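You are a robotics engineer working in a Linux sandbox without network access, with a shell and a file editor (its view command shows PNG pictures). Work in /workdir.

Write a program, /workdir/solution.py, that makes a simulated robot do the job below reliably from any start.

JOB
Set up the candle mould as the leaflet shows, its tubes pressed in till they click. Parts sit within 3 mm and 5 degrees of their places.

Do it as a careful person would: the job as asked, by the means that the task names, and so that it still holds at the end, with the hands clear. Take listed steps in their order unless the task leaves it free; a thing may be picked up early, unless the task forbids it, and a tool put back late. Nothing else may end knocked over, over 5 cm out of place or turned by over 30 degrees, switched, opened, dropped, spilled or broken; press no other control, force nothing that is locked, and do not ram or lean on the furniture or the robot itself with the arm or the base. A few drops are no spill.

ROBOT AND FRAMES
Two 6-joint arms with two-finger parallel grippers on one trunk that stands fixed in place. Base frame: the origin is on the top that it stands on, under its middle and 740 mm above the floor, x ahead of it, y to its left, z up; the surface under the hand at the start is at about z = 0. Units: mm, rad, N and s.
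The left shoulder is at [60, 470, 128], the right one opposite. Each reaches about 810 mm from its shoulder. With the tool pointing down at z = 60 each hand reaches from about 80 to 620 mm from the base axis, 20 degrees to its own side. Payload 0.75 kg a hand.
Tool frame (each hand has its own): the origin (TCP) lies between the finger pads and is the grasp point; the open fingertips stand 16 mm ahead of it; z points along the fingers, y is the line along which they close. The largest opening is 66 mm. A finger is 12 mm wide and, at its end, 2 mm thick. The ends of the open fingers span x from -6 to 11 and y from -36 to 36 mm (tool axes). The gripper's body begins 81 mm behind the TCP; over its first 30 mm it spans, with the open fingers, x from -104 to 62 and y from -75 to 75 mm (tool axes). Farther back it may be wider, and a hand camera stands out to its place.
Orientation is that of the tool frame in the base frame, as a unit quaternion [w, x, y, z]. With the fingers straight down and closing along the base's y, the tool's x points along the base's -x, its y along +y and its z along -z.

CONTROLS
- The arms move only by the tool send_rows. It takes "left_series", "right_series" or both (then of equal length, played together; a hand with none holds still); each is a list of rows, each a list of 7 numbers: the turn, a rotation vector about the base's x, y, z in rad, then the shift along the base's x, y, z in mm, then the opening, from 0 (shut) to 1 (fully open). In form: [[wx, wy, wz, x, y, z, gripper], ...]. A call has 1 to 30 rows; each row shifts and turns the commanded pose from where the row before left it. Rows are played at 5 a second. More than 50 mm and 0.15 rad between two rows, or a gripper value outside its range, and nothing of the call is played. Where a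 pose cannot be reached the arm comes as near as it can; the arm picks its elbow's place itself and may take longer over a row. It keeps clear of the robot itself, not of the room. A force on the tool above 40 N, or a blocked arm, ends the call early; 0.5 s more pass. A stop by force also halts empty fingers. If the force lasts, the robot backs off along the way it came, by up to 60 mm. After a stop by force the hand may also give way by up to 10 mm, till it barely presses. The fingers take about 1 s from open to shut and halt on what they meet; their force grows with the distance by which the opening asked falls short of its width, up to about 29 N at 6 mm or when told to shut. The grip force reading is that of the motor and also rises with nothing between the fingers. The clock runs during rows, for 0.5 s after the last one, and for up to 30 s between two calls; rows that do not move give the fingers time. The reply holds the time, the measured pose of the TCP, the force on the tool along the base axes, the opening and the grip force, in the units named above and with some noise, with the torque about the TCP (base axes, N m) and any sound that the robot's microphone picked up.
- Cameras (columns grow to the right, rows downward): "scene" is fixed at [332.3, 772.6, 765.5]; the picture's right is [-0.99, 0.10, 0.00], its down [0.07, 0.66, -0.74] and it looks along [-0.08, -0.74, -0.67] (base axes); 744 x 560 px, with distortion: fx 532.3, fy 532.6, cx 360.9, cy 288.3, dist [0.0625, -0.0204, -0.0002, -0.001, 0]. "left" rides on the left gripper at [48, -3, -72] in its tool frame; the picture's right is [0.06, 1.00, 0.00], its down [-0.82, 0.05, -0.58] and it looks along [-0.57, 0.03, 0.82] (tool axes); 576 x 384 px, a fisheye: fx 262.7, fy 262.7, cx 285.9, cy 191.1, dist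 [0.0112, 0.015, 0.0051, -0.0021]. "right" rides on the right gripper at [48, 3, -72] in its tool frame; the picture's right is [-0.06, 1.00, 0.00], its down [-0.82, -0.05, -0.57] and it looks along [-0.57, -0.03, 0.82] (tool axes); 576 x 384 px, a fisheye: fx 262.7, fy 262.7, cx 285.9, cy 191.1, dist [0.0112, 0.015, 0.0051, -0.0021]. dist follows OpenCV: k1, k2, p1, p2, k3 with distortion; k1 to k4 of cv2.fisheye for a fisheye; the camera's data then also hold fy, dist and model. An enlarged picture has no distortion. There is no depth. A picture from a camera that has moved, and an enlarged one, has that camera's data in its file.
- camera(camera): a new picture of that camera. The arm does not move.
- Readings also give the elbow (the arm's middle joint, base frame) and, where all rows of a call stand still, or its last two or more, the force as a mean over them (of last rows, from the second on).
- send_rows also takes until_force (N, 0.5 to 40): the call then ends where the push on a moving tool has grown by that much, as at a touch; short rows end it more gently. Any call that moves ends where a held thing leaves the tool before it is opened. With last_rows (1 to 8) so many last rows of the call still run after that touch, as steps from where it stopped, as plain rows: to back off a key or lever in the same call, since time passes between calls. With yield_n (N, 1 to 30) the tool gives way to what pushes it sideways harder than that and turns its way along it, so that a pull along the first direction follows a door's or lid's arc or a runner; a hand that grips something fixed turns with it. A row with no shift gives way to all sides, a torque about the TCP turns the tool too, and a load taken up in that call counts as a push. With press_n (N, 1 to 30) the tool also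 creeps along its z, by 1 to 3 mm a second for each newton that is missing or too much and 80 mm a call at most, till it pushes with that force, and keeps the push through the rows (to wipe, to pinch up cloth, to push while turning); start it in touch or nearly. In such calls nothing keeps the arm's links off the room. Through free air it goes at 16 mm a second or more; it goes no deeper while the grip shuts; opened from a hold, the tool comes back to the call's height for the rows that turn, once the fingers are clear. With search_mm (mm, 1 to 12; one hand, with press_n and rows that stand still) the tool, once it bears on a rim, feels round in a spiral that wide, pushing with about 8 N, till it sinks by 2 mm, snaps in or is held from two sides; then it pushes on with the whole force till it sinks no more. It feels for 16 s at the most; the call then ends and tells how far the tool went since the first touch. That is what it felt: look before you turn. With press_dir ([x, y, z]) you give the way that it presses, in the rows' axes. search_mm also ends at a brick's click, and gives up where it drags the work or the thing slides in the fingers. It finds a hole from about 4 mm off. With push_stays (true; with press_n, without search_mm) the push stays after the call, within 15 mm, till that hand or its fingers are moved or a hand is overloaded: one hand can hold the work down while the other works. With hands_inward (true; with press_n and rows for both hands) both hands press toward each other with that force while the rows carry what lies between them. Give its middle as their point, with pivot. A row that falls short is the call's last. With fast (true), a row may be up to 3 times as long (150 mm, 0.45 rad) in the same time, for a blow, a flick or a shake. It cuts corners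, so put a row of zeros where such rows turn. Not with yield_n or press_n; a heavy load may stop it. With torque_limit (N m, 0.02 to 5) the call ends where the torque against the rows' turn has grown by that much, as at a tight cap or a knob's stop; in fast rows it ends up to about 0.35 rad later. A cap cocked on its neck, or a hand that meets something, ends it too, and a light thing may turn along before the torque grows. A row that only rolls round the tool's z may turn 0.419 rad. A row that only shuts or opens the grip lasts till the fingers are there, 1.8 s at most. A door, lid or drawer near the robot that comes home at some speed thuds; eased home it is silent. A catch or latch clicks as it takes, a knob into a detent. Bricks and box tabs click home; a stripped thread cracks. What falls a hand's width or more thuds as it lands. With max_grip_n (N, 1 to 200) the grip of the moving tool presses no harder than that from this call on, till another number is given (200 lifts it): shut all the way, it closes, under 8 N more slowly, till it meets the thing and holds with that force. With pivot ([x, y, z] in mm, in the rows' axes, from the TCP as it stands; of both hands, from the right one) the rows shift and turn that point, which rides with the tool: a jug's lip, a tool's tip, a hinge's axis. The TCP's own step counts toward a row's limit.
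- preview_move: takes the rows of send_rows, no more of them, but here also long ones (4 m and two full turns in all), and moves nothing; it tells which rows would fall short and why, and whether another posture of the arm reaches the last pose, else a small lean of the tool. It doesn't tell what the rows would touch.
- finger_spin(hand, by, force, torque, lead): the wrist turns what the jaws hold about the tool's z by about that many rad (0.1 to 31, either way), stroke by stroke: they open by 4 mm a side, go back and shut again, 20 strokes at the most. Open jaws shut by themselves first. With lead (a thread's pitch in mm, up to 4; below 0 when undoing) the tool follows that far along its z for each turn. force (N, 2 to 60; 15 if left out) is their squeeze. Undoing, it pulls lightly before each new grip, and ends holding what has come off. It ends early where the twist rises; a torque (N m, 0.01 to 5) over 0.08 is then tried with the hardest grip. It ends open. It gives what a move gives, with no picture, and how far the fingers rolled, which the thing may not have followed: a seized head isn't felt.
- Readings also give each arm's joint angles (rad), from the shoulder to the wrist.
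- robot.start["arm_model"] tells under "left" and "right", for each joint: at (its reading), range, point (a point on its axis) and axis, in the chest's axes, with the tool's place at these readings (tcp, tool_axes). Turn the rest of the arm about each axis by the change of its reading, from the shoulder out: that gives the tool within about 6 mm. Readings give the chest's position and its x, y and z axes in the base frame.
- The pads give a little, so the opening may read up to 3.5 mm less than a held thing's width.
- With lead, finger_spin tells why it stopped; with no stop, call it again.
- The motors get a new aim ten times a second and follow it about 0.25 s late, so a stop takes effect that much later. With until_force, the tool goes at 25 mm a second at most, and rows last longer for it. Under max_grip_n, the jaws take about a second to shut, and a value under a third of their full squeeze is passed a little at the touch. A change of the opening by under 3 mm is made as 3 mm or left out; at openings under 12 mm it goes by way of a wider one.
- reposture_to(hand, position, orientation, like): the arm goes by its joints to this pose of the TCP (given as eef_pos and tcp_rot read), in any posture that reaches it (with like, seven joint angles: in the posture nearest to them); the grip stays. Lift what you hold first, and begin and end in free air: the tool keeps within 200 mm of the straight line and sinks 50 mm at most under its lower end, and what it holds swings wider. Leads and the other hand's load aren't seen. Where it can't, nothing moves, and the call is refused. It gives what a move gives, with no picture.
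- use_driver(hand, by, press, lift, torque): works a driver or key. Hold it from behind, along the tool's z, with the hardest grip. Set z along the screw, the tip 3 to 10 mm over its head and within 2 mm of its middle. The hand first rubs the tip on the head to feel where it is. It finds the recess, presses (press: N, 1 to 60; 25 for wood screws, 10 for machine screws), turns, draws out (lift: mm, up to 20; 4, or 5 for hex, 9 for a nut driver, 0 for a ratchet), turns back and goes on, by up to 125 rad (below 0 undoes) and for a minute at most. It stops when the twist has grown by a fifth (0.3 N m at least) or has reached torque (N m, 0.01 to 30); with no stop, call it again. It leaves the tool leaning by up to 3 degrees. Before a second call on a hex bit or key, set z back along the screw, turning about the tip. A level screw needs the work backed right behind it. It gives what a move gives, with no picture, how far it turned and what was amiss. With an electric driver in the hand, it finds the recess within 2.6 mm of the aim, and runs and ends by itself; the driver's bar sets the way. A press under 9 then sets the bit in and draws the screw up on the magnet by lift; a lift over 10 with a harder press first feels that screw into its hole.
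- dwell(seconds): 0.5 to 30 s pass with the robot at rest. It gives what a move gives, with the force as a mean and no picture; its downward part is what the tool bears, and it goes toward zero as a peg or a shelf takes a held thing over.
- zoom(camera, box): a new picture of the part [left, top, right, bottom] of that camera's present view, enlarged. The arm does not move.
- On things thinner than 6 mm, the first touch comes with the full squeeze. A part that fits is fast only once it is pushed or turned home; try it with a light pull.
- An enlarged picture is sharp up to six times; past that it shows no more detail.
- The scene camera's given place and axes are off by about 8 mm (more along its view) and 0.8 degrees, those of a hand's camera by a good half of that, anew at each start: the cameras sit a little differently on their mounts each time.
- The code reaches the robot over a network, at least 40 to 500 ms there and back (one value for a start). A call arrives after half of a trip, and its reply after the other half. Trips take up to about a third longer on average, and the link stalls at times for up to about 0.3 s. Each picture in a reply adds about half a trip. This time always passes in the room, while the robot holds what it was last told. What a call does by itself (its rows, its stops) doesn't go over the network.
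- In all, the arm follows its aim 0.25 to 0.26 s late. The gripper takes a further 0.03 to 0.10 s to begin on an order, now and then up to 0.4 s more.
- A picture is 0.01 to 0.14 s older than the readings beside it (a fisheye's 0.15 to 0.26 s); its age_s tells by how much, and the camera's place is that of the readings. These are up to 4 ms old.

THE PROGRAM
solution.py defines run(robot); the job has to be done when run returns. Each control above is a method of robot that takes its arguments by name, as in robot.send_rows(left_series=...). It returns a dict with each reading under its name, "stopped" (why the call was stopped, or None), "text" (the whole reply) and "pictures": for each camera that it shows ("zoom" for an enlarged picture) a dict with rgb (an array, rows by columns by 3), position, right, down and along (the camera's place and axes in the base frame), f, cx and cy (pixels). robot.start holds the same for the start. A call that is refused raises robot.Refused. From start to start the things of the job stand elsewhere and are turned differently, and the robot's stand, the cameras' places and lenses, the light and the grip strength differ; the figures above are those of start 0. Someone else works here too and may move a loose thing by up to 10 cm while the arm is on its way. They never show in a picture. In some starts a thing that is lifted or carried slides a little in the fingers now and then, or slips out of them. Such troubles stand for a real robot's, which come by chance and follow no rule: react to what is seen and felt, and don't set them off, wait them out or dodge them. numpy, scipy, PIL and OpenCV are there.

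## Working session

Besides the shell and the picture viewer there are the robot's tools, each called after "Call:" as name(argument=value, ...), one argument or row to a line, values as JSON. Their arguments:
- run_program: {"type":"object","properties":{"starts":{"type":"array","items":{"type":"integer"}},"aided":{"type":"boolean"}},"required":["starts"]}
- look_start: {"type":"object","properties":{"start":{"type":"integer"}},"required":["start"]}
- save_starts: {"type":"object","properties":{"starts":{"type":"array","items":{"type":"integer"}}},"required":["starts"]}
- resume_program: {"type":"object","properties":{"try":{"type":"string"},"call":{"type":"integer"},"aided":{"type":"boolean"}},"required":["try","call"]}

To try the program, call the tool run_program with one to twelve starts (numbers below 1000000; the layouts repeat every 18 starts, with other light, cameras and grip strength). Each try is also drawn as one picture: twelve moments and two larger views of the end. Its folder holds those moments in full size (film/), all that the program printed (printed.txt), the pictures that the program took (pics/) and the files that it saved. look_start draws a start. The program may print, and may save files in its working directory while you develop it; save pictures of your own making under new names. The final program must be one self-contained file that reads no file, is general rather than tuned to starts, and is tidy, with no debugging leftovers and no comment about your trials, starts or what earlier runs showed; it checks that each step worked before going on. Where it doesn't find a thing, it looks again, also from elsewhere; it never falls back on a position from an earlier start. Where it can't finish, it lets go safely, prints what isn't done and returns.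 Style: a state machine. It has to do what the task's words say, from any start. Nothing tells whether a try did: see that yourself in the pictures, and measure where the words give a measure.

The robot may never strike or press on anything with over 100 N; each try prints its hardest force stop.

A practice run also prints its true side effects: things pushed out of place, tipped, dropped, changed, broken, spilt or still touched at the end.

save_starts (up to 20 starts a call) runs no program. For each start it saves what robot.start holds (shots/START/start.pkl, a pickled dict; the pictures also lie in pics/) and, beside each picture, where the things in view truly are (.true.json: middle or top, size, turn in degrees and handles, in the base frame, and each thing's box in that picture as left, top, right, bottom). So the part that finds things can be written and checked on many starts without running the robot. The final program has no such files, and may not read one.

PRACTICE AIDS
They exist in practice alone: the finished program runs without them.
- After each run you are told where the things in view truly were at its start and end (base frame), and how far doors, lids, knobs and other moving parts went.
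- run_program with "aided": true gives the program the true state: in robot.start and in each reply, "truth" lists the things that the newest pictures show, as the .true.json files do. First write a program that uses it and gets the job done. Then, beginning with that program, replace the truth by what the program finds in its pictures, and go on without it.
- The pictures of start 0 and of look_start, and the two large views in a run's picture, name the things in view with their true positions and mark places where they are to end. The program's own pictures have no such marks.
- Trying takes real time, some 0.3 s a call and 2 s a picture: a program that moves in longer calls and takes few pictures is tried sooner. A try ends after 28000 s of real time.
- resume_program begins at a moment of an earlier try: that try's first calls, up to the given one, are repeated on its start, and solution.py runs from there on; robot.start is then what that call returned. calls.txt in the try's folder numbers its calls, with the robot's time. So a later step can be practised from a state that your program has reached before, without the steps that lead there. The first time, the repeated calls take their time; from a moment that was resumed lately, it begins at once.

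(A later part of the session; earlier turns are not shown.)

```bash
cd /workdir; cat src/i_plan.py src/j_scout.py
```

```text
# ------------------------------------------------------------------ choosing grasps

SEATS = {"tube": SOCKET_FLOOR, "pan": SOCKET_FLOOR + FLANGE_TOP, "bar": SOCKET_FLOOR + FLANGE_TOP + SADDLE_FLOOR}
SEATS["pin"] = SEATS["bar"] + BAR_HEIGHT - PIN_SHAFT
ENTRIES = {"tube": SOCKET_RIM - SOCKET_FLOOR, "pan": TUBE_LENGTH - FLANGE_TOP,     # how deep each goes in
           "bar": SADDLE_TOP - SADDLE_FLOOR, "pin": PIN_SHAFT}
WIDTHS = {"tube": 25.9, "pan": 52.9, "bar": 16.1, "pin": 15.6}
LIFTS = {"tube": 40, "pan": 40, "bar": 40, "pin": PIN_BLOCK_TOP + 10}
HOVER = 45.0
DETOUR = 200.0      # the cost of having to lay a part down and take it anew
PADS, TIPS = np.array([3, 0, 5.5]), np.array([3.4, 0, 15.5])    # in the tool's axes


@dataclass
class Grasp:
    tool: np.ndarray    # the tool's pose in the part's axes
    cost: float


def side_grasp(height, dip, depth, cost):
    """Across a round part; with the part upright, the tool dips below level and has its camera on top."""
    turn = spin(1, (90 + dip) * DEG) @ spin(2, np.pi)
    return Grasp(pose(Z * height, turn) @ pose(Z * depth - TIPS), cost)


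def top_grasp(along, height, lean, cost):
    """Across a long part from above; leaning raises the camera."""
    tip = (along, 0, height + 5 * abs(np.sin(lean * DEG)))
    return Grasp(pose(tip, spin(1, (180 + lean) * DEG)) @ pose(-TIPS), cost)


AWKWARD = 12.0      # the cost of a grasp that is used only where no better one has room
GRASPS = {
    "tube": [side_grasp(height, dip, 10, abs(height - 84) / 12 + abs(dip - 27) / 7)
             for height in (60, 72, 84, 93) for dip in (5, 13, 20, 27, 35, 43)]
    + [side_grasp(height, dip, 10, AWKWARD + abs(height - 60) / 20)
       for height in (20, 45, 90) for dip in (-30, -12, 10, 35, 55)],
    "pin": [side_grasp(PIN_LENGTH - 9, dip, depth, cost + 6.5 - depth) for depth in (6.5, 4)
            for dip, cost in ((-15, AWKWARD), (0, 6), (10, 3), (20, 1), (30, 0), (40, 1.5), (50, 10))],
    "pan": [top_grasp(along, 3.5, lean, abs(along) / 12 + abs(lean - 10) / 10 + AWKWARD * (abs(along) > 50))
            for along in (-65, -40, -20, 0, 20, 40, 65) for lean in (-25, -10, 0, 10, 20, 30)],
    "bar": [top_grasp(along, 4.0, lean, abs(along) / 12 + abs(lean - 10) / 10 + AWKWARD * (abs(along) > 50))
            for along in (-72, -50, -25, 0, 25, 50, 72) for lean in (-25, -10, 0, 10, 20, 30)]}
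RIM_GAP = 20.5      # fingers that are open this wide straddle the bar and bear on a tube's rim


def alike(kind):
    """The turns that leave a part looking the same."""
    return pose(turn=spin(2, np.arange(0, 360, 15 if kind in ROUND else 180) * DEG))


def release_gap(kind):
    return min(WIDTHS[kind] + 14, FULL_GAP)


def backed(tool, distance):
    return tool @ pose(-Z * distance)


def ease(q):
    """Grows as a posture nears the ends of the joints' ranges."""
    spare = np.minimum(q - JOINT_LOW, JOINT_HIGH - q)
    return (np.maximum(1 - spare / np.array([0.3, 0.2, 0.35, 0.2, 0.2, 0.2]), 0) ** 2).sum(-1) * 5


def crowding(room):
    """Grows as the room around the hand shrinks."""
    return np.where(room > 1.5, 40 / (np.clip(room, 1.5, 30) + 1), np.inf)


@dataclass
class Plan:
    cost: float
    arm: Arm
    thing: Thing
    grasp: np.ndarray       # the tool's pose in the thing's axes as it lies
    gap: float
    goal: np.ndarray = None  # the pose that the thing is to get
    slot: float = None


class Planner:
    def __init__(self, room):
        self.room = room

    def seat(self, kind, slot):
        return self.room.one("base").T @ pose((slot, 0, SEATS[kind]))

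    def track_costs(self, arm, tracks, gap, **things):
        """For runs of tool poses (..., step, 4, 4): how good each is; infinite if the arm can't follow it."""
        q = arm.solve(tracks)
        smooth = np.abs(np.diff(q, axis=-2)).max((-1, -2)) < 0.9
        q[~smooth] = np.nan
        room = self.room.clearance(arm, q, gap, other_arm=False, **things).min(-1)
        return np.where(smooth, crowding(room) + ease(np.nan_to_num(q)).max(-1), np.inf)

    def taking(self, arm, thing, grasps):
        """For each grasp: its least cost, with the tool's pose on the thing and the opening for that."""
        tools = np.array([alike(thing.kind) @ grasp.tool for grasp in grasps])
        at = thing.T @ tools
        lift = LIFTS[thing.kind]
        tracks = np.stack([backed(at, HOVER), backed(at, HOVER / 2), at, shifted(at, Z * lift / 2),
                           shifted(at, Z * lift)], -3)
        gaps = np.unique(np.minimum(WIDTHS[thing.kind] + np.array([7, 12, 20]), FULL_GAP))
        costs = np.array([self.track_costs(arm, tracks, gap, handled=thing) + 40 / (gap - WIDTHS[thing.kind])
                          for gap in gaps])
        costs += 12 * np.abs(at[..., 2, 1])
        best = [np.unravel_index(costs[:, g].argmin(), costs[:, g].shape) for g in range(len(grasps))]
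        return [(costs[k, g, turn] + grasps[g].cost, tools[g, turn], gaps[k]) for g, (k, turn) in enumerate(best)]

    def setting(self, arm, thing, grasps, goals, depth):
        """For each tool pose on a part: the least cost of setting it down at a goal, and the pose for that."""
        goals = (np.reshape(goals, (-1, 1, 4, 4)) @ alike(thing.kind)).reshape(-1, 4, 4)
        at = goals @ np.array(grasps)[:, None]
        tracks = np.stack([shifted(at, Z * (depth + 20)), shifted(at, Z * depth / 2), at,
                           backed(at, HOVER / 2), backed(at, HOVER)], -3)
        costs = self.track_costs(arm, tracks, release_gap(thing.kind), gone=thing)
        return costs.min(1), goals[costs.argmin(1)]

    def finished(self, plans, slots):
        """These ways to hold one part in one hand, each with every slot that it can be set into."""
        found = []
        for slot in slots if plans else ():
            arm, thing = plans[0].arm, plans[0].thing
            seat = self.seat(thing.kind, slot)
            if self.room.is_free(thing, seat):
                costs, goals = self.setting(arm, thing, [p.grasp for p in plans], seat, ENTRIES[thing.kind])
                found += [replace(plan, cost=plan.cost + cost, goal=goal, slot=slot)
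                          for plan, cost, goal in zip(plans, costs, goals) if np.isfinite(cost)]
        return found

    def plans(self, thing, slots):
        """Ways to take the thing and set it into one of the slots; at a high cost, to take it only."""
        found = []
        for arm in self.room.rig.arms:
            takes = [Plan(cost, arm, thing, tool, gap) for cost, tool, gap
                     in self.taking(arm, thing, GRASPS[thing.kind]) if np.isfinite(cost)]
            found += self.finished(takes, slots) + [replace(plan, cost=plan.cost + DETOUR) for plan in takes]
        return found

    def hindrance(self, tube, slots):
        """The least cost of taking a loose tube when others have been set into these slots."""
        standing = [Thing("tube", self.seat("tube", slot), slot) for slot in slots]
        self.room.things += standing
        handy = [grasp for grasp in GRASPS["tube"] if grasp.cost < AWKWARD]
        costs = [cost for arm in self.room.rig.arms for cost, *_ in self.taking(arm, tube, handy)]
        del self.room.things[-len(standing):]
        return min(DETOUR, *costs)

    def look_ahead(self, plans, things, slots):
        """Add to each plan how much it gets in the way of taking the other tubes."""
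        for tube in things if len(slots) > 1 and things[0].kind == "tube" else ():
            if np.linalg.norm(tube.middle - self.room.one("base").middle) < 240:
                at_worst = self.hindrance(tube, slots)
                next_up = {slot: self.hindrance(tube, [slot]) for slot in slots}
                for plan in plans:
                    plan.cost += (plan.thing is not tube) * (at_worst + next_up.get(plan.slot, 0)) / 2

    def pressing(self, tube):
        """The best way to bring the fingertips onto a tube's rim, going by the pan if that is on."""
        guide = next((pan for pan in self.room.all("pan") if pan.slot is not None), tube)
        along, _, height = apply(inv(guide.T) @ tube.T, Z * TUBE_LENGTH)
        rim = pose((min(SLOTS, key=lambda slot: abs(slot - along)), 0, height))
        plans = []
        for arm, lean in itertools.product(self.room.rig.arms, (0, -8, 8, -15, 15)):
            tools = rim @ alike(guide.kind) @ top_grasp(0, 0, lean, 0).tool
            tracks = np.stack([backed(guide.T @ tools, far) for far in (2 * HOVER, HOVER, 8)], -3)
            costs = self.track_costs(arm, tracks, RIM_GAP + 9, handled=guide) + abs(lean)
            costs += np.abs(np.nan_to_num(arm.solve(tracks[:, -1])) - arm.q).sum(1)
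            plans.append(Plan(costs.min(), arm, guide, tools[costs.argmin()], RIM_GAP + 9))
        return min(plans, key=lambda plan: plan.cost)

    def resting_place(self, arm, slots):
        """A free place on the table for the held part, if possible one from which it can be set in."""
        thing = arm.holding
        spots = np.array([(x, arm.side * y, 10) for x in range(150, 460, 30) for y in range(-90, 460, 30)], float)
        free = np.min([shape.distance(apply(inv(T), spots)) for shape, T in
                       self.room.fixed + self.room.scenery(thing)], 0)
        merit = np.minimum(free, 150) - 0.15 * np.linalg.norm(spots - (320, arm.side * 200, 10), axis=1)
        options = []
        for spot, rest in itertools.product(spots[np.argsort(-merit)[:12:3]], RESTS[thing.kind]):
            goals = [flat_pose(*spot[:2], yaw) @ rest for yaw in np.arange(0, 360, 30) * DEG]
            for goal in [goal for goal in goals if self.room.is_free(thing, goal, 12)]:
                (cost,), (goal,) = self.setting(arm, thing, [inv(arm.in_hand)], goal, 20)
                options.append((cost, goal))
        options = sorted((option for option in options if np.isfinite(option[0])), key=lambda option: option[0])
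        for _, goal in options[:16:2]:
            thing.T = goal
            if any(plan.slot is not None for plan in self.plans(thing, slots)):
                return goal
        return options[0][1] if options else None


# ------------------------------------------------------------------ looking

WANTED = {"leaflet": 1, "pin block": 1, "pin": 3, "tube block": 1, "pan": 1, "bar": 1, "tube": 3}
# For the left hand, mirrored for the right: the camera's place, its target (None: the base) and
# the bearing of its picture's top. The varied postures are what tells the joints' offsets apart.
SURVEY = (((270, 110, 400), None, -75), ((210, 300, 420), None, -60), ((130, 260, 400), (80, 220, 0), -140),
          ((150, 250, 390), None, 120), ((330, 450, 400), (320, 440, 0), 50),
          ((440, 240, 400), (470, 200, 0), 15), ((400, 170, 400), None, 0))


def ways_to_lie(thing):
    """The poses that look alike from afar."""
    if thing.kind in ROUND and abs(thing.T[2, 2]) > 0.9:
        up = flat_pose(*thing.middle[:2], 0)
        return [thing.T] if thing.kind == "pin" else [up, up @ pose(Z * TUBE_LENGTH, spin(0, np.pi))]
    centre = apply(thing.T, thing.shape.bounds()[0])
    frame = flat_pose(*centre[:2], yaw_of(thing.T[:3, 2 if thing.kind in ROUND else 0]))
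    return [frame @ rest for rest in RESTS[thing.kind]]


def surround(shape, T, margin):
    points = apply(T, shape.points[::3])
    return np.vstack([points + margin * way for way in (X, -X, Y, -Y)])


class Scout:
    """Finds the things and measures their poses with the hands' cameras."""

    def __init__(self, rig, room):
        self.rig, self.room, self.calibration = rig, room, Calibration(rig.arms)

    def park(self, arm):
        home = arm.solve(pose((330, arm.side * 450, 330), spin(1, np.pi - 0.5)))
        if np.abs(arm.q - home).max() > 0.15:
            self.room.go(arm, home)

    def take_turn(self, arm):
        self.park(self.rig.other(arm))

    def tour(self, arm):
        """Pictures of this arm's side of the table, taken from above everything."""
        self.take_turn(arm)
        self.rig.set_gap(arm, FULL_GAP)
        mirror, calibration = np.array([1, arm.side, 1]), self.calibration
        for eye, target, bearing in SURVEY:
            centre = calibration.base.T[:3, 3] if calibration.base else (230, 0, 0)
            q = self.room.viewpoints(arm, eye * mirror, centre if target is None else target * mirror, TALLEST)
            if len(q):
                tops = -(arm.chain(q)[0] @ arm.mount)[:, :3, 1]
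                self.room.go(arm, q[np.argmax(tops @ (rot(Z * bearing * DEG) @ X * mirror))], TALLEST)
                yield self.rig.view(arm)

    def calibrate(self, view):
        arm, calibration = view.arm, self.calibration
        if not calibration.knows_mount(arm):
            tips = np.array(list(itertools.product(both(18), both(48), (16, -22))))
            calibration.see_fingers(self.rig.view(arm, apply(arm.tool, tips)))
        if not calibration.sightings:
            found = Chart([place_view(view)], reach=400).matches("base", 1, 0.6)
            calibration.base = Thing("base", found[0][1]) if found else None
        base = calibration.base
        if base and len(Outline(place_view(view), base.shape, base.T, [view.fingers]).points) > 350:
            calibration.see_base(self.rig.view(arm, surround(base.shape, base.T, 40)))

    def first_survey(self):
        views = []
        for arm in self.rig.arms:
            for view in self.tour(arm):
                views.append(view)
                self.calibrate(view)
        if min(map(self.calibration.count, self.rig.arms)) < 2:
            return False
        self.room.things = [self.calibration.base]
        chart = Chart([place_view(view) for view in views])
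        self.room.table = chart.table_outline()
        find_things(chart, self.room, {**WANTED, "tube": 0})
        del chart
        self.calibration.see_landmarks(views, self.room)
        self.find([place_view(view) for view in views])
        for view in views:
            view.lighten()
        return True

    def missing(self):
        return {kind: count - len(self.room.all(kind)) for kind, count in WANTED.items()}

    def find(self, views, middle=(270, 0), reach=630):
        if max(self.missing().values()) > 0:
            find_things(Chart(views, middle, reach), self.room, self.missing())

    def refresh(self, view):
        """Forget the loose things that are not where they were, and find them anew in the view."""
        for thing in list(self.room.things):
            if thing.slot is None and thing.kind in MARKS and thing is not view.arm.holding:
                if agreement([view], thing, self.room.fixed + self.room.scenery(thing), "table") > 0.6:
                    self.room.things.remove(thing)
        self.find([view], view.eye, 420)

    def face(self, point, distance=250.0, slant=0.0, without=(), times=3):
        """Bring a camera to look down at a point, from a new place each time; gives its arm."""
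        options = []
        for arm in self.rig.arms:
            inward = unit((arm.shoulder - point) * (1, 1, 0))
            for far, back, aside in itertools.product((1, 1.3), (0, 0.3, 0.6), (0, -0.4, 0.4)):
                eye = point + far * distance * unit(Z + back * inward + aside * np.cross(Z, inward))
                hidden = any(shape.blocks(apply(inv(T), [point]), apply(inv(T), eye))[0]
                             for shape, T in self.room.fixed + self.room.scenery(*without))
                cost = 5 * (far + abs(np.hypot(back, aside) - slant)) + 20 * hidden
                cost += np.linalg.norm(point - arm.shoulder) / 60
                options += [(cost + ease(q), arm, q, eye)
                            for q in self.room.viewpoints(arm, eye, point, SAFE_HEIGHT)[::2]]
        for _ in range(times):
            if options:
                _, arm, q, eye = min(options, key=lambda o: o[0] + np.abs(o[2] - o[1].q).sum())
                self.take_turn(arm)
                self.rig.set_gap(arm, FULL_GAP)
                self.room.go(arm, q)
                yield arm
                options = [option for option in options if np.linalg.norm(option[3] - eye) > 100]

    def search_views(self, near):
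        """Pictures of the place where something was lost, then of its surroundings, then of the whole table."""
        for way in (0 * X, X, Y, -X, -Y) if near is not None else ():
            for arm in self.face(near + 150 * way, distance=320, times=1):
                yield self.rig.view(arm)
        for arm in self.rig.arms:
            yield from self.tour(arm)

    def fit(self, view, thing, T, ways, tries=4):
        parts = self.room.all("tube") + self.room.all("base") if thing.kind == "stand" else [thing]
        others = [view.fingers, *self.room.scenery(*parts, view.arm.holding)]
        if view.arm.holding not in (None, thing):
            others.append((view.arm.holding.shape, view.tool @ view.arm.in_hand))
        return fit_shape([(view, others)], thing.shape, T, ways, tries)

    def examine(self, thing):
        """Look closely at a loose thing to learn which way round it lies."""
        for arm in self.face(thing.middle, without=[thing], times=2):
            view = self.rig.view(arm, surround(thing.shape, thing.T, 18))
            fits = [self.fit(view, thing, T, table_ways(T, thing.middle, 3.5, 4, 2)) for T in ways_to_lie(thing)]
            best = max(fits, key=lambda fit: fit.evidence)
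            if best.good(0.6):
                thing.T, thing.sure = best.T, True
                break
        return thing.sure

    def fit_near(self, view, thing, T, shift, turn, height, lean):
        middle = Thing(thing.kind, T).middle
        ways = [table_ways(T, middle, shift, turn, height), turns(T, middle, X * lean * DEG, Y * lean * DEG)]
        return self.fit(view, thing, T, np.vstack(ways), 7)

    def measure(self, view, thing, T, tilt=0.4):
        """The pose near T of a thing close to the hand, as that hand's camera sees it, or None."""
        for doubt in ((2.5, 1.5, 2.5, tilt), (6, 5, 4, 3 * tilt)):
            fit = self.fit_near(view, thing, T, *doubt)
            if fit.good(0.6):
                return fit.T
        return None

    def fit_held(self, arm, view, in_hand, play):
        T, (x, y, z) = view.tool @ in_hand, view.tool[:3, :3].T
        ways = np.vstack([slides(x * 2.5 * play, z * 2 * play, y * 0.5),
                          turns(T, apply(view.tool, PADS), y * 2.5 * play * DEG, z * 1.5 * DEG, x * DEG)])
        return fit_shape([(view, [view.fingers])], arm.holding.shape, T, ways)

    def measure_held(self, arm, view):
        """Update the pose of the held part in the hand, if it is near the one expected."""
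        fit = self.fit_held(arm, view, arm.in_hand, 1)
        if not fit.good(0.8):
            fit = max(fit, self.fit_held(arm, view, arm.in_hand, 2.5), key=lambda f: f.merit)
        if fit.good(0.68):
            arm.in_hand = inv(view.tool) @ fit.T
        return fit.good(0.68)

    def find_held(self, arm):
        """Look for the held part in all the ways that it may have swung and slid between the fingers."""
        shape = arm.holding.shape
        if self.measure_held(arm, self.rig.view(arm, surround(shape, arm.carried, 12))):
            return True
        swings = pose(PADS, spin(1, np.arange(-180, 180, 10) * DEG)) @ pose(-PADS) @ arm.in_hand
        slid = {"tube": (0, -18, 25, 50), "pin": (0,)}.get(arm.holding.kind, (-25, 0, 25))
        along = Z if arm.holding.kind in ROUND else X
        guesses = [swing @ pose(along * slide) for swing in swings for slide in slid]
        view = self.rig.view(arm, np.vstack([apply(arm.tool @ T, shape.points[::9]) for T in guesses]))
        guesses.sort(key=lambda T: -rough_match(view, shape, view.tool @ T, [view.fingers]))
        best = max((self.fit_held(arm, view, T, 2.5) for T in guesses[:24]), key=lambda fit: fit.evidence)
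        if best.good(0.6):
            arm.in_hand = inv(view.tool) @ best.T
        return self.measure_held(arm, self.rig.view(arm, surround(shape, arm.carried, 12)))
```

```bash
cd /workdir; cat src/k_hands.py src/m_job.py
```

```text
# ------------------------------------------------------------------ handling

# On its way in a part stops at these heights above its seat, coming at these speeds. The bar and the pins
# slide the last bit by themselves: a hand that held them there would tip the tubes till they came loose.
DESCENTS = {"tube": ((0, 2),), "pan": ((1, 2),), "bar": ((9, 3),), "pin": ((116, 2.5), (85, 5), (55, 6), (25, 6))}
HELD_UP = {"tube": 13.0, "pan": 3.0, "bar": 4.0, "pin": 7.0}    # one that stays this much higher has caught


class Failed(Exception):
    """A step did not work."""


class Misplaced(Failed):
    """A part that has been set in may have left its place."""


def strays(kind, A, B, eye=None):
    """How far a part's ends lie apart between two poses; of a part in its place, those that an eye sees."""
    ends = np.outer((0, 1) if eye is None else (1,), Z * TUBE_LENGTH if kind == "tube" else Z * PIN_LENGTH)
    ends = ends if kind in ROUND else np.outer((-1, 1), X * 80)
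    off = apply(A, ends) - apply(B, ends)
    if eye is not None:     # an eye tells distances far less well than directions
        rays = apply(A, ends) - eye
        off -= 0.6 * rays * ((off * rays).sum(1) / (rays * rays).sum(1))[:, None]
    return np.linalg.norm(off, axis=1).max()


def squared(T, goal, kind):
    """The goal, turned about its axis so that the part looks the same but has least far to turn."""
    if kind in ROUND:
        return pose(goal[:3, 3], turn_onto(T[:3, 2], goal[:3, 2]) @ T[:3, :3])
    return max(goal @ alike(kind), key=lambda G: G[:3, 0] @ T[:3, 0])


class Hands:
    """Takes parts and sets them in, correcting each move by what the hand's camera sees."""

    def __init__(self, rig, room, scout):
        self.rig, self.room, self.scout = rig, room, scout

    def go_above(self, arm, tool, heights):
        for height, back in itertools.product(heights, (0, 30)):
            q = arm.solve(shifted(backed(tool, back), Z * height))
            if self.room.clearance(arm, q, load=arm.load) > 8:
                return self.room.go(arm, q)
        self.room.go(arm, arm.solve(tool))

    def approach(self, plan):
        """Come over a loose part and see that it is still there."""
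        arm, thing = plan.arm, plan.thing
        self.scout.take_turn(arm)
        self.rig.set_gap(arm, FULL_GAP)
        self.go_above(arm, backed(thing.T @ plan.grasp, HOVER), (130, 90, 50))
        self.scout.refresh(self.rig.view(arm))
        if thing not in self.room.things:
            raise Failed(f"the {thing.kind} has been moved")

    def close_in(self, plan, stops):
        """Bring the fingers just short of their place on a part, measuring it at each stop; gives its pose."""
        arm, thing, rig, T = plan.arm, plan.thing, self.rig, plan.thing.T
        rig.set_gap(arm, plan.gap)
        for distance in stops:
            rig.line(arm, backed(T @ plan.grasp, distance), 15)
            view = rig.view(arm, surround(thing.shape, T, 10))
            T = self.scout.measure(view, thing, T, 1.2 if thing.kind == "pin" else 0.4)
            if T is None or np.linalg.norm(Thing(thing.kind, T).middle - thing.middle) > 12:
                raise Failed(f"the {thing.kind} is not under the hand")
        rig.settle(arm, backed(T @ plan.grasp, 20), TIPS, 0.9, (T @ plan.grasp)[:3, 2])
        return T

    def grasp(self, plan):
        arm, thing, rig = plan.arm, plan.thing, self.rig
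        thing.T = self.close_in(plan, (HOVER, 22))
        tool = thing.T @ plan.grasp
        rig.line(arm, tool, 7)
        rig.settle(arm, tool, TIPS, 1.0, tool[:3, 0], 2)
        rig.set_gap(arm, 0)
        if abs(arm.gap - WIDTHS[thing.kind] + 1.5) > 4:
            raise Failed(f"the fingers missed the {thing.kind}")
        arm.holding, arm.in_hand = thing, inv(arm.tool) @ thing.T
        arm.in_hand[1, 3] -= apply(inv(arm.tool), thing.middle)[1]

    def lift(self, arm, height):
        """Raise the held part by this much; one that is in the mould, till it is out of it."""
        kind, place = arm.holding.kind, apply(inv(self.room.one("base").T), arm.carried[:3, 3])
        if (np.abs(place[:2]) < (90, 30)).all() and arm.carried[2, 2] > 0.9:
            height = max(height, SEATS[kind] + ENTRIES[kind] + 20 - place[2])
        if height > 1:
            self.rig.line(arm, shifted(arm.tool, Z * height), 8, free=False)

    def support(self, kind, slot):
        """What the part is to rest on, and its seat in that thing's axes."""
        if kind == "tube":
            return self.room.one("base"), pose((slot, 0, SOCKET_FLOOR))
        if kind == "pan":
            return Thing("stand", self.room.one("base").T), pose(Z * SEATS["pan"])
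        if kind == "bar":
            return self.room.one("pan"), pose(Z * SADDLE_FLOOR)
        bar = self.room.one("bar")
        along = slot * np.sign(bar.T[:3, 0] @ self.room.one("base").T[:3, 0])
        return bar, pose((along, 0, BAR_HEIGHT - PIN_SHAFT))

    def view_of(self, arm, shape, T, support):
        return self.rig.view(arm, np.vstack([surround(shape, T, 5), surround(support.shape, support.T, 0)]))

    def line_up(self, plan):
        """Bring the held part just over its place; gives the pose that it has when it is home."""
        arm, thing, rig = plan.arm, plan.thing, self.rig
        support, seat = self.support(thing.kind, plan.slot)
        depth = ENTRIES[thing.kind]
        for turn in range(6):
            view = self.view_of(arm, thing.shape, arm.carried, support)
            if not self.scout.measure_held(arm, view) or strays(thing.kind, inv(plan.grasp), arm.in_hand) > 14:
                raise Failed(f"the {thing.kind} has shifted in the fingers")
            seen = self.scout.measure(view, support, support.T)
            if seen is None:
                raise Misplaced(f"the place for the {thing.kind} cannot be made out")
            mouth = apply(seen @ seat, Z * depth)
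            goal = flat_pose(*mouth[:2], yaw_of(seen[:3, 0]), mouth[2] - depth)
            goal = squared(arm.carried if turn else plan.goal, goal, thing.kind)
            off = twist_between(arm.carried, shifted(goal, Z * depth))
            if off[5] > -9 and np.linalg.norm(off[3:5]) < 0.7 + 0.15 * turn and np.linalg.norm(off[:3]) < DEG:
                break
            tool = shifted(goal @ inv(arm.in_hand), Z * (depth + 5))
            if turn == 0:
                rig.line(arm, shifted(tool, Z * 3), 8)
            rig.line(arm, tool, 8)
            rig.settle(arm, tool, arm.in_hand[:3, 3], 0.6, Z, 3)
        return goal

    def lower(self, arm, goal):
        """Lower the part onto its seat; False if it is held up on the way."""
        kind = arm.holding.kind
        for height, speed in DESCENTS[kind]:
            tool = shifted(goal @ inv(arm.in_hand), Z * height)
            self.rig.line(arm, tool, speed, free=False)
            if arm.tool[2, 3] - tool[2, 3] > HELD_UP[kind]:
                return False
            if height > 5:
                self.rig.settle(arm, tool, apply(inv(tool), apply(goal, Z * ENTRIES[kind])), 0.9, Z, 2)
        return True

    def press_held(self, arm, goal, before):
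        """Press the held tube down, harder and harder, till it clicks or the fingers slide on it."""
        for force in (14, 24, 31, 38):
            self.rig.push(arm, goal @ inv(arm.in_hand), -Z * force, goal[:3, 3])
            clicked, height = self.rig.clicked > before, arm.carried[2, 3] - goal[2, 3]
            if clicked or not -3 < height < 6:
                break
        self.rig.relax(arm)
        if height >= 6 and not clicked:
            raise Failed("the tube sticks in the socket's mouth")
        return clicked

    def bear_down(self, plan):
        """Press on a tube's rim with the fingertips, till it clicks or as hard as any push fit needs."""
        arm, rig, before = plan.arm, self.rig, self.rig.clicked
        self.scout.take_turn(arm)
        self.go_above(arm, backed(plan.thing.T @ plan.grasp, HOVER + 20), (20,))
        tool = self.close_in(plan, (HOVER + 20, 22)) @ plan.grasp
        rig.line(arm, backed(tool, 5), 5)
        rig.settle(arm, backed(tool, 5), TIPS, 0.7, Z, 3)
        rig.set_gap(arm, RIM_GAP)
        for force in (12, 27, 33, 40):
            rig.push(arm, tool, -Z * force, apply(tool, TIPS))
            borne = abs(arm.tool[2, 3] - tool[2, 3] + 2) < 6
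            if rig.clicked > before or not borne:
                break
        rig.relax(arm)
        rig.line(arm, backed(tool, 5), 3, free=False)
        rig.set_gap(arm, plan.gap)
        rig.line(arm, backed(tool, HOVER + 20), 8)
        if not borne:
            raise Misplaced("the fingers do not bear on the tube")

    def lay_down(self, arm, goal):
        tool = goal @ inv(arm.in_hand)
        self.go_above(arm, tool, (60, 40))
        with suppress(Stopped):     # it has met the table sooner than expected
            self.rig.line(arm, shifted(tool, Z * 12), 5, free=False)
            self.rig.line(arm, tool, 3, free=False)
        self.let_go(arm, goal)

    def let_go(self, arm, goal):
        thing, arm.holding = arm.holding, None
        thing.T, thing.sure = goal, False
        self.rig.set_gap(arm, release_gap(thing.kind))
        self.rig.line(arm, backed(arm.tool, HOVER), 10)

    def inspect(self, arm, thing):
        """Whether the part is seen to sit in its place; else where it is seen, if at all."""
        support, seat = self.support(thing.kind, thing.slot)
        thing.T, thing.sure = squared(thing.T, support.T @ seat, thing.kind), True
        view = self.view_of(arm, thing.shape, thing.T, support)
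        below = self.scout.measure(view, support, support.T)
        if below is None:
            return False, None
        place_view(view, support.T @ inv(below))
        near = self.scout.fit_near(view, thing, thing.T, 0.8, 0.4, 0.8, 0.3)
        far = self.scout.fit_near(view, thing, thing.T, 3.5, 2.5, 10 if thing.kind == "pin" else 4, 2.5)
        if near.good(0.7, 25) and near.merit > far.merit - 0.05:
            return True, None
        return (strays(thing.kind, far.T, thing.T, view.eye) < 3, far.T) if far.good(0.6) else (False, None)


# ------------------------------------------------------------------ the job

ORDER = (("tube", SLOTS), ("pan", (0.0,)), ("bar", (0.0,)), ("pin", SLOTS))


class Job:
    """A state machine: each state is a method that does one step and gives the next state."""
    PATIENCE = 12   # troubles that it bears without getting any further
    PRESSES = 24    # times that it presses on a tube at the most

    def __init__(self, robot):
        self.rig = Rig(robot)
        self.room = Room(self.rig)
        self.scout, self.planner = Scout(self.rig, self.room), Planner(self.room)
        self.hands = Hands(self.rig, self.room, self.scout)
        self.plan = self.last_seen = None
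        self.troubles = self.furthest = self.misfits = self.presses = 0
        self.tried_grasps, self.unproven, self.doubt = [], [], False

    def run(self, state):
        while state:
            try:
                state = state()
            except (Failed, Stopped) as trouble:
                print(f"{state.__name__}: {trouble}")
                self.troubles += 1
                self.doubt |= isinstance(trouble, (Misplaced, Stopped))
                beyond = self.troubles - self.PATIENCE
                state = self.recover if beyond < 0 else self.give_up if beyond < 4 else self.report

    def seated(self, *kinds):
        return [thing for thing in self.room.things if thing.slot is not None and thing.kind in kinds]

    def due(self):
        """The kind of part whose turn it is, and its empty places."""
        for kind, slots in ORDER:
            empty = [slot for slot in slots if all(thing.slot != slot for thing in self.seated(kind))]
            if empty:
                return kind, empty
        return None, []

    def unpressed(self):
        return max(len(self.seated("tube")) - self.rig.clicked, 0)

    def press_is_due(self):
        """Tubes are pressed home before the pan goes on; those that come loose later, at the very end."""
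        return self.unpressed() and self.presses < self.PRESSES and not (self.due()[0] and self.seated("pan"))

    def lose(self, thing):
        self.last_seen = thing.middle * (1, 1, 0)
        if thing in self.room.things:
            self.room.things.remove(thing)

    def survey(self):
        if not self.scout.first_survey():
            raise Failed("the base cannot be found")
        return self.choose

    def choose(self):
        self.plan, (kind, slots) = None, self.due()
        if self.doubt:
            return self.check
        if len(self.seated(*PART_BALLS)) > self.furthest:
            self.furthest, self.troubles = len(self.seated(*PART_BALLS)), 0
        if self.press_is_due():
            return self.press_down
        if kind is None:
            return self.finish
        loose = [thing for thing in self.room.all(kind) if thing.slot is None]
        if len(loose) < len(slots):
            return self.search
        for thing in loose:
            if not thing.sure and not (kind == "pin" and thing.upright) and not self.scout.examine(thing):
                self.lose(thing)
                raise Failed(f"the {kind} is not where it was")
        plans = [plan for thing in loose for plan in self.planner.plans(thing, slots)]
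        if not plans:
            loose[0].sure = False
            raise Failed(f"no hand can take the {kind}")
        self.planner.look_ahead(plans, loose, slots)
        self.plan = min(plans, key=lambda plan: plan.cost + 12 * sum(
            np.abs(twist_between(tool, plan.thing.T @ plan.grasp) / (0.2, 0.2, 0.2, 9, 9, 9)).max() < 1
            for tool in self.tried_grasps))
        return self.take

    def search(self):
        kind = self.due()[0]
        for view in self.scout.search_views(self.last_seen):
            self.scout.refresh(view)
            if self.scout.missing()[kind] <= 0:
                return self.choose
        raise Misplaced(f"a {kind} cannot be found")

    def take(self):
        plan, self.misfits = self.plan, 0
        self.tried_grasps.append(plan.thing.T @ plan.grasp)
        self.hands.approach(plan)
        self.hands.grasp(plan)
        self.hands.lift(plan.arm, LIFTS[plan.thing.kind])
        return self.carry

    def carry(self):
        arm, thing = self.plan.arm, self.plan.thing
        if self.misfits > 4:
            return self.put_down
        if not self.scout.find_held(arm):
            self.misfits += 2
            self.scout.park(arm)
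            raise Failed(f"the {thing.kind} cannot be made out in the hand")
        held = replace(self.plan, grasp=inv(arm.in_hand))
        plans = self.planner.finished([held], self.due()[1])
        if not plans:
            return self.put_down
        self.plan = min(plans, key=lambda plan: plan.cost + 10 * (plan.slot != held.slot))
        self.misfits += 1
        self.hands.go_above(arm, shifted(self.plan.goal @ held.grasp, Z * ENTRIES[thing.kind]), (35, 22))
        return self.set_in

    def set_in(self):
        plan = self.plan
        plan.goal = self.hands.line_up(plan)
        if not self.hands.lower(plan.arm, plan.goal):
            raise Failed(f"the {plan.thing.kind} does not go in")
        return self.press if plan.thing.kind == "tube" else self.release

    def press(self):
        self.presses += 1
        if self.hands.press_held(self.plan.arm, self.plan.goal, min(self.rig.clicked, len(self.seated("tube")))):
            self.plan.thing.pressed = self.presses
        return self.release

    def release(self):
        plan, self.plan = self.plan, None
        plan.thing.slot = plan.slot
        self.hands.let_go(plan.arm, plan.goal)
        self.doubt |= not self.hands.inspect(plan.arm, plan.thing)[0]
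        self.doubt |= self.due()[0] is None and not self.unpressed()
        return self.choose

    def press_down(self):
        """The sounds don't tell which tube is loose, so the tubes are pressed from above in turn."""
        tube = min(self.seated("tube"), key=lambda tube: tube.pressed)
        tube.pressed = self.presses = self.presses + 1
        plan = self.planner.pressing(tube)
        if not np.isfinite(plan.cost):
            raise Misplaced("no hand can press on the tube")
        self.hands.bear_down(plan)
        self.doubt = self.due()[0] is None and not self.unpressed()
        return self.choose

    def check(self):
        """Look over the mould: its parts may have left their places, and a lost one may have fallen in."""
        kind, slots = self.due()
        lost = [Thing(kind, self.planner.seat(kind, slot), slot) for slot in slots if self.scout.missing()[kind] > 0]
        self.unproven, elsewhere = self.seated("pan", "bar", "pin") or self.seated("tube"), {}
        for arm in self.scout.face(apply(self.room.one("base").T, Z * SEATS["bar"]), 200, 0.7, self.room.things):
            view = self.rig.view(arm) if lost else None
            fallen = [thing for thing in lost if agreement([view], thing, self.room.scenery()) > 0.45][:1]
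            self.room.things += fallen
            self.unproven, lost = self.unproven + fallen, []
            verdicts = {thing: self.hands.inspect(arm, thing) for thing in self.unproven}
            elsewhere.update({thing: T for thing, (_, T) in verdicts.items() if T is not None})
            self.unproven = [thing for thing, (sits, _) in verdicts.items() if not sits]
            if not self.unproven:
                break
        self.doubt = False
        for kind, _ in reversed(ORDER):     # a part is taken anew only if nothing rests on it
            for thing in [thing for thing in self.unproven if thing.kind == kind]:
                self.unproven.remove(thing)
                thing.T, thing.slot, thing.pressed = elsewhere.get(thing, thing.T), None, 0
                self.troubles += 1
                print(f"check: the {kind} does not sit in its place")
                if thing not in elsewhere:
                    self.lose(thing)
            if self.seated(kind):
                break
        return self.choose if self.troubles < self.PATIENCE else self.give_up

    def put_down(self):
        arm = self.plan.arm
        goal = self.planner.resting_place(arm, self.due()[1])
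        if goal is None:
            self.scout.park(arm)
            raise Failed(f"the {arm.holding.kind} cannot be laid down")
        self.hands.lay_down(arm, goal)
        self.troubles += 1
        return self.choose if self.troubles < self.PATIENCE else self.give_up

    def recover(self):
        """Get the hand clear after a trouble, and go on with what it still holds."""
        if not self.plan:
            for arm in self.rig.arms:
                if self.room.clearance(arm, arm.q) < 8:
                    self.rig.line(arm, backed(arm.tool, HOVER + 20), 6, free=False)
            return self.choose if self.room.things else self.survey
        arm, thing = self.plan.arm, self.plan.thing
        if arm.holding and arm.gap > 2.5:
            self.hands.lift(arm, 0)
            return self.carry
        if arm.holding:
            thing.T, arm.holding, self.doubt = arm.carried, None, True
            self.rig.call("dwell", seconds=2)
        self.rig.set_gap(arm, release_gap(thing.kind))
        if np.linalg.norm(arm.tool[:3, 3] - thing.middle) < 110:
            self.rig.line(arm, backed(arm.tool, 30), 10)
        self.lose(thing)
        return self.choose

    def give_up(self):
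        if self.plan and self.plan.arm.holding:
            return self.put_down if self.recover() == self.carry else self.finish
        return self.finish

    def finish(self):
        for arm in sorted(self.rig.arms, key=lambda arm: abs(arm.tool[1, 3])):
            self.scout.park(arm)
        return self.choose if self.troubles < self.PATIENCE and self.press_is_due() else self.report

    def report(self):
        undone = [f"{len(slots) - len(self.seated(kind))} {kind}(s) not set in"
                  for kind, slots in ORDER if len(self.seated(kind)) < len(slots)]
        undone += [f"{self.unpressed()} tube(s) not heard to click"] * bool(self.unpressed())
        undone += [f"the {thing.kind} not seen to sit right" for thing in self.unproven]
        print("Not done: " + ", ".join(undone) if undone else "The candle mould is set up.")


def run(robot):
    job = Job(robot)
    job.run(job.survey)
```

```bash
cd /workdir; ls; ls runs 2>/dev/null | tail -30; cat dev/hooks.py; cat dev/dv.py; cat tmp/sum.sh
```

```text
__pycache__
bak
dev
pics
runs
shots
solution.py
src
start0
tmp
014_start56
015_start36
015_start37
015_start40
015_start42
015_start44
015_start47
016_start36
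017_start37
018_start37
019_start47
020_start47
021_start47
022_start47
023_start36
023_start37
023_start42
023_start47
024_start72
024_start73
024_start74
024_start75
024_start76
024_start77
025_start78
025_start79
025_start80
025_start81
025_start82
025_start83


# ---- development hooks (not part of the final program)
import sys,os,pickle,time,traceback
sys.path.insert(0,'/workdir/dev')
from rec import Rec
np.set_printoptions(precision=2,suppress=True,linewidth=170)
LOG=open('out.txt','w'); REC=[None]
def ncall(): return len(REC[0].log)-1
def log(*a): print(f'[{ncall()}]',*a,file=LOG,flush=True)
def dd(t): return np.r_[t[:3]/DEG,t[3:]].round(1)
def _draw(view,shape,T,others):
    im=view.rgb[:,:,::-1].copy(); o=Outline(view,shape,T,others)
    if len(o.pixels):
        w,g=view.edges_across(o.pixels,o.normals,4); hit=((np.abs(w)<1.5)&(g>0.3)).any(1)
        for p,h in zip(o.pixels,hit): cv2.circle(im,(int(p[0]*8+.5),int(p[1]*8+.5)),7,(0,255,0) if h else (255,0,255),-1,cv2.LINE_AA,3)
    return im
_fit=fit_shape; NF=[0]
def fit_shape(views,shape,T0,ways,tries=4):
    f=_fit(views,shape,T0,ways,tries); who=sys._getframe(1).f_code.co_name
    if who not in('see_landmarks','sharpened','see_base','see_fingers') and not(who=='fit_held' and sys._getframe(2).f_code.co_name=='<genexpr>'):
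        if who in('fit','fit_held'): who=sys._getframe(2).f_code.co_name
        if who=='fit_near': who=sys._getframe(3).f_code.co_name
        name=[k for k,s in SHAPES.items() if s is shape]; NF[0]+=1; os.makedirs('fits',exist_ok=True); v,others=views[0]
        log(f'   fit{NF[0]}',who,name[0] if name else '?',f'{f.score:.2f} n{f.count} m{f.merit:.2f}',dd(twist_between(T0,f.T)))
        cv2.imwrite(f'fits/{NF[0]}.jpg',_draw(v,shape,f.T,others))
        pickle.dump(dict(call=ncall(),kind=name[0] if name else None,T0=T0,T=f.T,ways=ways,cam=v.T,tool=v.tool,gap=v.gap,who=who,lens={k:x for k,x in v.lens.items() if k!='rgb'},
            others=[([k for k,s in SHAPES.items() if s is sh] or ['fingers'])[0:1]+[T] for sh,T in others]),open(f'fits/{NF[0]}.pkl','wb'))
    return f
_settle=Rig.settle
def settle(self,arm,goal,point,*a,**k):
    n=ncall(); e0=np.linalg.norm(apply(arm.tool,point)-apply(goal,point)); _settle(self,arm,goal,point,*a,**k)
    log(f'   settle {e0:.1f} ->',(apply(arm.tool,point)-apply(goal,point)).round(1),(twist_between(goal,arm.tool)[:3]/DEG).round(1),ncall()-n)
Rig.settle=settle
def last(): return [r for n,k,r in REC[0].log if 'clock' in r][-1]
def save_state(job,name,state):
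    job.state_name=state
    r=job.rig.robot; job.rig.robot=None; c=job.scout.calibration; keep=c.sightings,c.bearings; c.sightings,c.bearings=[],[]
    job.ncall=ncall()+getattr(job,'call0',0); open(f'state_{name}.pkl','wb').write(_dumps(job)); job.rig.robot=r; c.sightings,c.bearings=keep
import io
class _P(pickle.Pickler):
    def persistent_id(s,o): return o.__name__ if isinstance(o,type) and globals().get(o.__name__) is o and o.__module__==__name__ else None
class _U(pickle.Unpickler):
    def persistent_load(s,n): return globals()[n]
def _dumps(o):
    import copyreg
    class P(_P):
        def reducer_override(s,x):
            if type(x).__module__==__name__ and not isinstance(x,type) and hasattr(x,'__dict__'): return (copyreg._reconstructor,(type(x),object,None),x.__dict__)
            return NotImplemented
    b=io.BytesIO(); P(b).dump(o); return b.getvalue()
def load_state(path,robot):
    job=_U(open(path,'rb')).load(); job.rig.robot=robot; job.call0=job.ncall
    job.room.fixed=Room(job.rig).fixed
    for k,v in dict(unproven=[]).items(): job.__dict__.setdefault(k,v)
    return job
def resumed(robot):
    return load_state(open('/workdir/tmp/resume_'+os.getcwd().split('start')[-1]).read().strip(),robot) if robot.start['clock']>1 else None
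def print(*a,file=None,**k):
    import builtins
    builtins.print(*a,file=file,**k) if file else (builtins.print(*a),log('PRINT',*a))
def _wrap_state(name):
    f=getattr(Job,name)
    def g(self):
        if name in('choose',) and self.room.things: save_state(self,f'{ncall()+getattr(self,"call0",0)}',name)
        p=self.plan
        log('>>',name,f'{last()["clock"]:.0f}s c{self.rig.clicked}',(p.arm.name,p.thing.kind,p.thing.middle.round(),p.slot,round(p.cost,1),p.gap) if name=='take' else '')
        if name in('set_in','take','release','press','carry','recover','search','put_down','press_down','check'): save_state(self,f'{ncall()+getattr(self,"call0",0)}',name)
        r=f(self)
        if name in('survey','search'): log([(t.kind,*t.middle[:2].round().astype(int).tolist()) for t in self.room.things if t.slot is None])
        return r
    g.__name__=name; setattr(Job,name,g)
for _n in [n for n,f in vars(Job).items() if callable(f) and f.__code__.co_argcount==1 and n not in('due','__init__','unpressed','seated','press_is_due')]: _wrap_state(_n)
def _rep(arm,tag,goal=None):
    r=last(); log('  ',tag,dd(twist_between(goal,arm.carried)) if goal is not None else '',r.get(arm.name+'_mean force') or r[arm.name+'_wrist_force'],arm.gap,r[arm.name+'_grip_force'],[l for l in r['text'].split('\n') if 'heard' in l])
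_push=Rig.push
def push(self,arm,goal,force,point,*a,**k):
    _push(self,arm,goal,force,point,*a,**k); _rep(arm,f'push {np.linalg.norm(force):.0f} {dd(twist_between(goal,arm.tool))}')
Rig.push=push
_lower=Hands.lower
def lower(self,arm,goal):
    _rep(arm,'lined',goal); r=_lower(self,arm,goal); _rep(arm,f'lowered {r}',goal); return r
Hands.lower=lower
_inspect=Hands.inspect
def inspect(self,arm,thing):
    r=_inspect(self,arm,thing)
    log('   inspect',r[0],thing.kind,'' if r[1] is None else dd(twist_between(thing.T,r[1]))); return r
Hands.inspect=inspect
def run(robot):
    R=REC[0]=Rec(robot); t0=time.time(); c0=time.process_time()
    try:
        J=resumed(R) or Job(R)
        J.run(getattr(J,getattr(J,'state_name','survey')))
    except Exception: log(traceback.format_exc())
    finally: R.save(); log('END real',round(time.time()-t0),'cpu',round(time.process_time()-c0),'MB',__import__('resource').getrusage(0).ru_maxrss//1024)
_call=Rig.call
def call(self,control,**k):
    r=_call(self,control,**k); h=[l for l in r['text'].split('\n') if 'heard' in l]
    if h: log('   HEARD',h,sys._getframe(1).f_code.co_name,[sys._getframe(i).f_code.co_name for i in range(2,7)])
    return r
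Rig.call=call
import sys,pickle,glob,time; sys.path.insert(0,'/workdir/dev')
for f in sorted(glob.glob('/workdir/src/[a-y]_*.py')): exec(compile(open(f).read(),f,'exec'))
import kin0
np.set_printoptions(precision=2,suppress=True,linewidth=160)
def draw(view,items,scale=1.0,others=()):
    im=cv2.resize(view.rgb[:,:,::-1],None,fx=scale,fy=scale,interpolation=cv2.INTER_CUBIC).copy()
    for i,(sh,T) in enumerate(items):
        o=Outline(view,sh,T,[x for j,x in enumerate(items) if j!=i]+list(others))
        if not len(o.pixels): continue
        w,g=view.edges_across(o.pixels,o.normals,4); hit=((np.abs(w)<1.5)&(g>0.3)).any(1)
        for p,h in zip(o.pixels,hit):
            p=(p+0.5)*scale-0.5
            cv2.circle(im,(int(p[0]*8+.5),int(p[1]*8+.5)),8,(0,255,0) if h else (255,0,255),-1,cv2.LINE_AA,3)
    return im
def mont(ims,cols,w,out='/workdir/tmp/m1.png',labels=None):
    o=[]
    for i,im in enumerate(ims):
        im=cv2.resize(im,(w,int(im.shape[0]*w/im.shape[1])),interpolation=cv2.INTER_AREA if w<im.shape[1] else cv2.INTER_CUBIC)
        if labels: cv2.putText(im,str(labels[i]),(4,14),0,0.45,(0,255,255),1)
        o.append(im)
    H=max(i.shape[0] for i in o); o=[np.vstack([i,np.zeros((H-i.shape[0],w,3),np.uint8)]) for i in o]
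    while len(o)%cols: o.append(o[0]*0)
    cv2.imwrite(out,np.vstack([np.hstack(o[i:i+cols]) for i in range(0,len(o),cols)]))
def shots(run):
    out=[]; last=None
    for i,(n,k,d) in enumerate(pickle.load(open(f'/workdir/runs/{run}/log.pkl','rb'))):
        if 'left_eef_pos' in d: last=d
        if n in('zoom','camera'): out.append(dict(i=i,kind=n,cam=k['camera'],pic=list(d['pictures'].values())[0],read=last,args=k))
    return out
def readT(r,h): return pose(r[h+'_eef_pos'],kin0.q2R(r[h+'_tcp_rot']))
from scipy.spatial import cKDTree
def fit_geom(fn,g,free,items,ways_fn,blurs=(6,4,3,2,1.5,1.1,1,1),verbose=True):
    "items: list of [view,T,others]; g: dict"
    g=dict(g)
    for blur in blurs:
        sh=fn(g); H=np.eye(len(free))*0.3; b=np.zeros(len(free)); keep=[]
        pert=[fn({**g,k:g[k]+1e-4}) for k in free]
        for it in items:
            v,T,oth=it; o=Outline(v,sh,T,oth)
            if len(o.pixels)<12: continue
            eye=apply(inv(T),v.eye); P=apply(T,sh.outline(eye)[0]); idx=cKDTree(P).query(o.points)[1]
            Jg=[]
            for p in pert:
                Q=apply(T,p.outline(eye)[0])
                Jg.append(((v.project(Q[idx])-o.pixels)*o.normals).sum(1)/1e-4 if len(Q)==len(P) else np.zeros(len(idx)))
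            Jg=np.array(Jg).T; ways=ways_fn(v,T); Jp=o.across@ways.T
            wh,we=v.edges_across(o.pixels,o.normals,int(2.5*blur+3)); be=we*np.exp(-wh**2/(2*blur**2)); shr=be/(be.sum(1,keepdims=True)+.12)
            w=shr.sum(1); r=(shr*wh).sum(1)
            A=np.linalg.inv(Jp.T@(Jp*w[:,None])+np.eye(len(ways))); Bm=Jp.T@(Jg*w[:,None]); c=Jp.T@r
            H+=Jg.T@(Jg*w[:,None])-Bm.T@A@Bm; b+=Jg.T@r-Bm.T@A@c; keep.append((it,A,Bm,c,ways))
        d=np.linalg.solve(H,b)
        for k,x in zip(free,d): g[k]+=x
        for it,A,Bm,c,ways in keep: it[1]=twisted(it[1],(A@(c-Bm@d))@ways)
    if verbose: print({k:round(float(x),2) for k,x in g.items()})
    return g
def camways(v,T,a=3,s=8): return np.vstack([turns(T,v.eye,X*a*DEG,Y*a*DEG,Z*a*DEG),slides(X*s,Y*s,Z*s)])
from rec import *
import cam0
def log_views(run):
    "rig and hand views of a logged run"
    L=load_log(run)
    class F: start=L[0][2]
    rig=Rig(F); out=[]
    for i,(n,k,r) in enumerate(L):
        if 'left_eef_pos' in r:
            for a in rig.arms: a.read(r)
        if n in('camera','zoom') and k['camera']!='scene':
            class G:
                camera=zoom=staticmethod(lambda **k: r)
            rig.robot=G; a=rig.arms[k['camera']=='right']
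            v=rig.view(a,None if n=='camera' else np.zeros((2,3))); v.i=i; v.kind=n; out.append(v)
    return rig,out
WANT={'leaflet':1,'pin block':1,'pin':3,'tube block':1,'pan':1,'bar':1,'tube':3}
def calibrated(run,fresh=False):
    import os
    rig,V=log_views(run); room=Room(rig)
    F=[v for v in V if v.kind=='camera']; Zs=[v for v in V if v.kind=='zoom']
    cf=rundir(run)+'/cal2.pkl'
    if os.path.exists(cf) and not fresh:
        d=pickle.load(open(cf,'rb')); room.things=[Thing(k,T) for k,T in d[2]]; room.table=d[3]
        for a,(o,m) in zip(rig.arms,d[:2]): a.offset,a.mount=o,m
    else:
        cal=Calibration(rig.arms); t=[time.time()]
        for a in rig.arms:
            v=[z for z in Zs if z.arm is a][0]; Zs.remove(v); cal.see_fingers(v)
        base=cal.base=Thing('base',Chart([place_view(F[0])]).matches('base',1)[0][1]); room.things.append(base)
        for v in Zs: cal.see_base(place_view(v))
        t.append(time.time())
        c=Chart([place_view(v) for v in F]); room.table=c.table_outline(); find_things(c,room,{k:n for k,n in WANT.items() if k!='tube'}); t.append(time.time())
        cal.see_landmarks(F,room); t.append(time.time())
        find_things(Chart([place_view(v) for v in F]),room,{'tube':3}); t.append(time.time()); print(np.diff(t).round(1),len(cal.bearings),end=' ')
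        pickle.dump([(a.offset,a.mount) for a in rig.arms]+[[(t.kind,t.T) for t in room.things],room.table],open(cf,'wb'))
    return rig,[place_view(v) for v in F],room
NAMES={'mould tube':'tube','pouring pan':'pan','wick bar':'bar','wick pin':'pin'}
def true_things(s):
    out=[]
    for t in cam0.truth(s%18):
        k=NAMES.get(t['name'],t['name']); x,y,z=t['centre']; a=t['yaw']*DEG
        if k=='tube': T=flat_pose(x,y,0) if t['tilt']<45 else flat_pose(x,y,a-np.pi/2)@pose((-60,0,12.95),rot(Y*88.23*DEG))
        elif k=='pin': T=flat_pose(x,y,0,5.5)
        else: T=flat_pose(x,y,a)
        if not any(o.kind==k and np.linalg.norm(o.T[:3,3]-T[:3,3])<3 for o in out): out.append(Thing(k,T))
    return out
def load_fit(run,n,L=None):
    d=pickle.load(open(f'{rundir(run)}/fits/{n}.pkl','rb')); L=L or load_log(run)
    pic=[p for nn,k,r in L[:d['call']+1] for p in r['pictures'].values()][-1]
    v=View(pic,d['cam']); v.tool=d['tool']; v.gap=d['gap']; v.fingers=(finger_shape(v.gap),v.tool)
    d['others']=[(v.fingers[0] if k=='fingers' else SHAPES[k],T) for k,T in d['others']]; d['view']=v; d['shape']=SHAPES.get(d['kind'])
    return d
class _U(pickle.Unpickler):
    def persistent_load(s,n): return globals()[n]
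def load_job(run,call):
    return _U(open(f'{rundir(run)}/state_{call}.pkl','rb')).load()
def top_map(room,out='/workdir/tmp/m1.png',extra=(),sc=0.9,box=(-150,800,-650,650)):
    im=np.full((int((box[1]-box[0])*sc),int((box[3]-box[2])*sc),3),255,np.uint8)
    px=lambda p:(int((box[3]-p[1])*sc),int((box[1]-p[0])*sc))
    for t in room.things:
        for p in apply(t.T,t.shape.points): cv2.circle(im,px(p),1,{'tube':(90,90,90),'pan':(200,60,0),'bar':(0,90,160),'pin':(0,0,255)}.get(t.kind,(0,160,200)),-1)
    for c,r in extra: cv2.circle(im,px(c),int(r*sc),(0,150,0),1)
    for p,r in (((0,0),50),((60,470),108),((60,-470),108)): cv2.circle(im,px(p),int(r*sc),(0,0,0),1)
    if out: cv2.imwrite(out,im)
    return im
#!/bin/bash
for d in /workdir/runs/$1_start*; do echo "== $(basename $d): $(grep -c 'HEARD.*snap' $d/out.txt) snaps; $(tail -1 $d/out.txt)"; grep "HEARD.*[^p]'\]\|HEARD.*pop\|>> press_down\|inspect False\|Trace\|PRINT [^T]\|>> search\|>> put_down\|lowered False" $d/out.txt | cut -c1-${2:-140}; done
```

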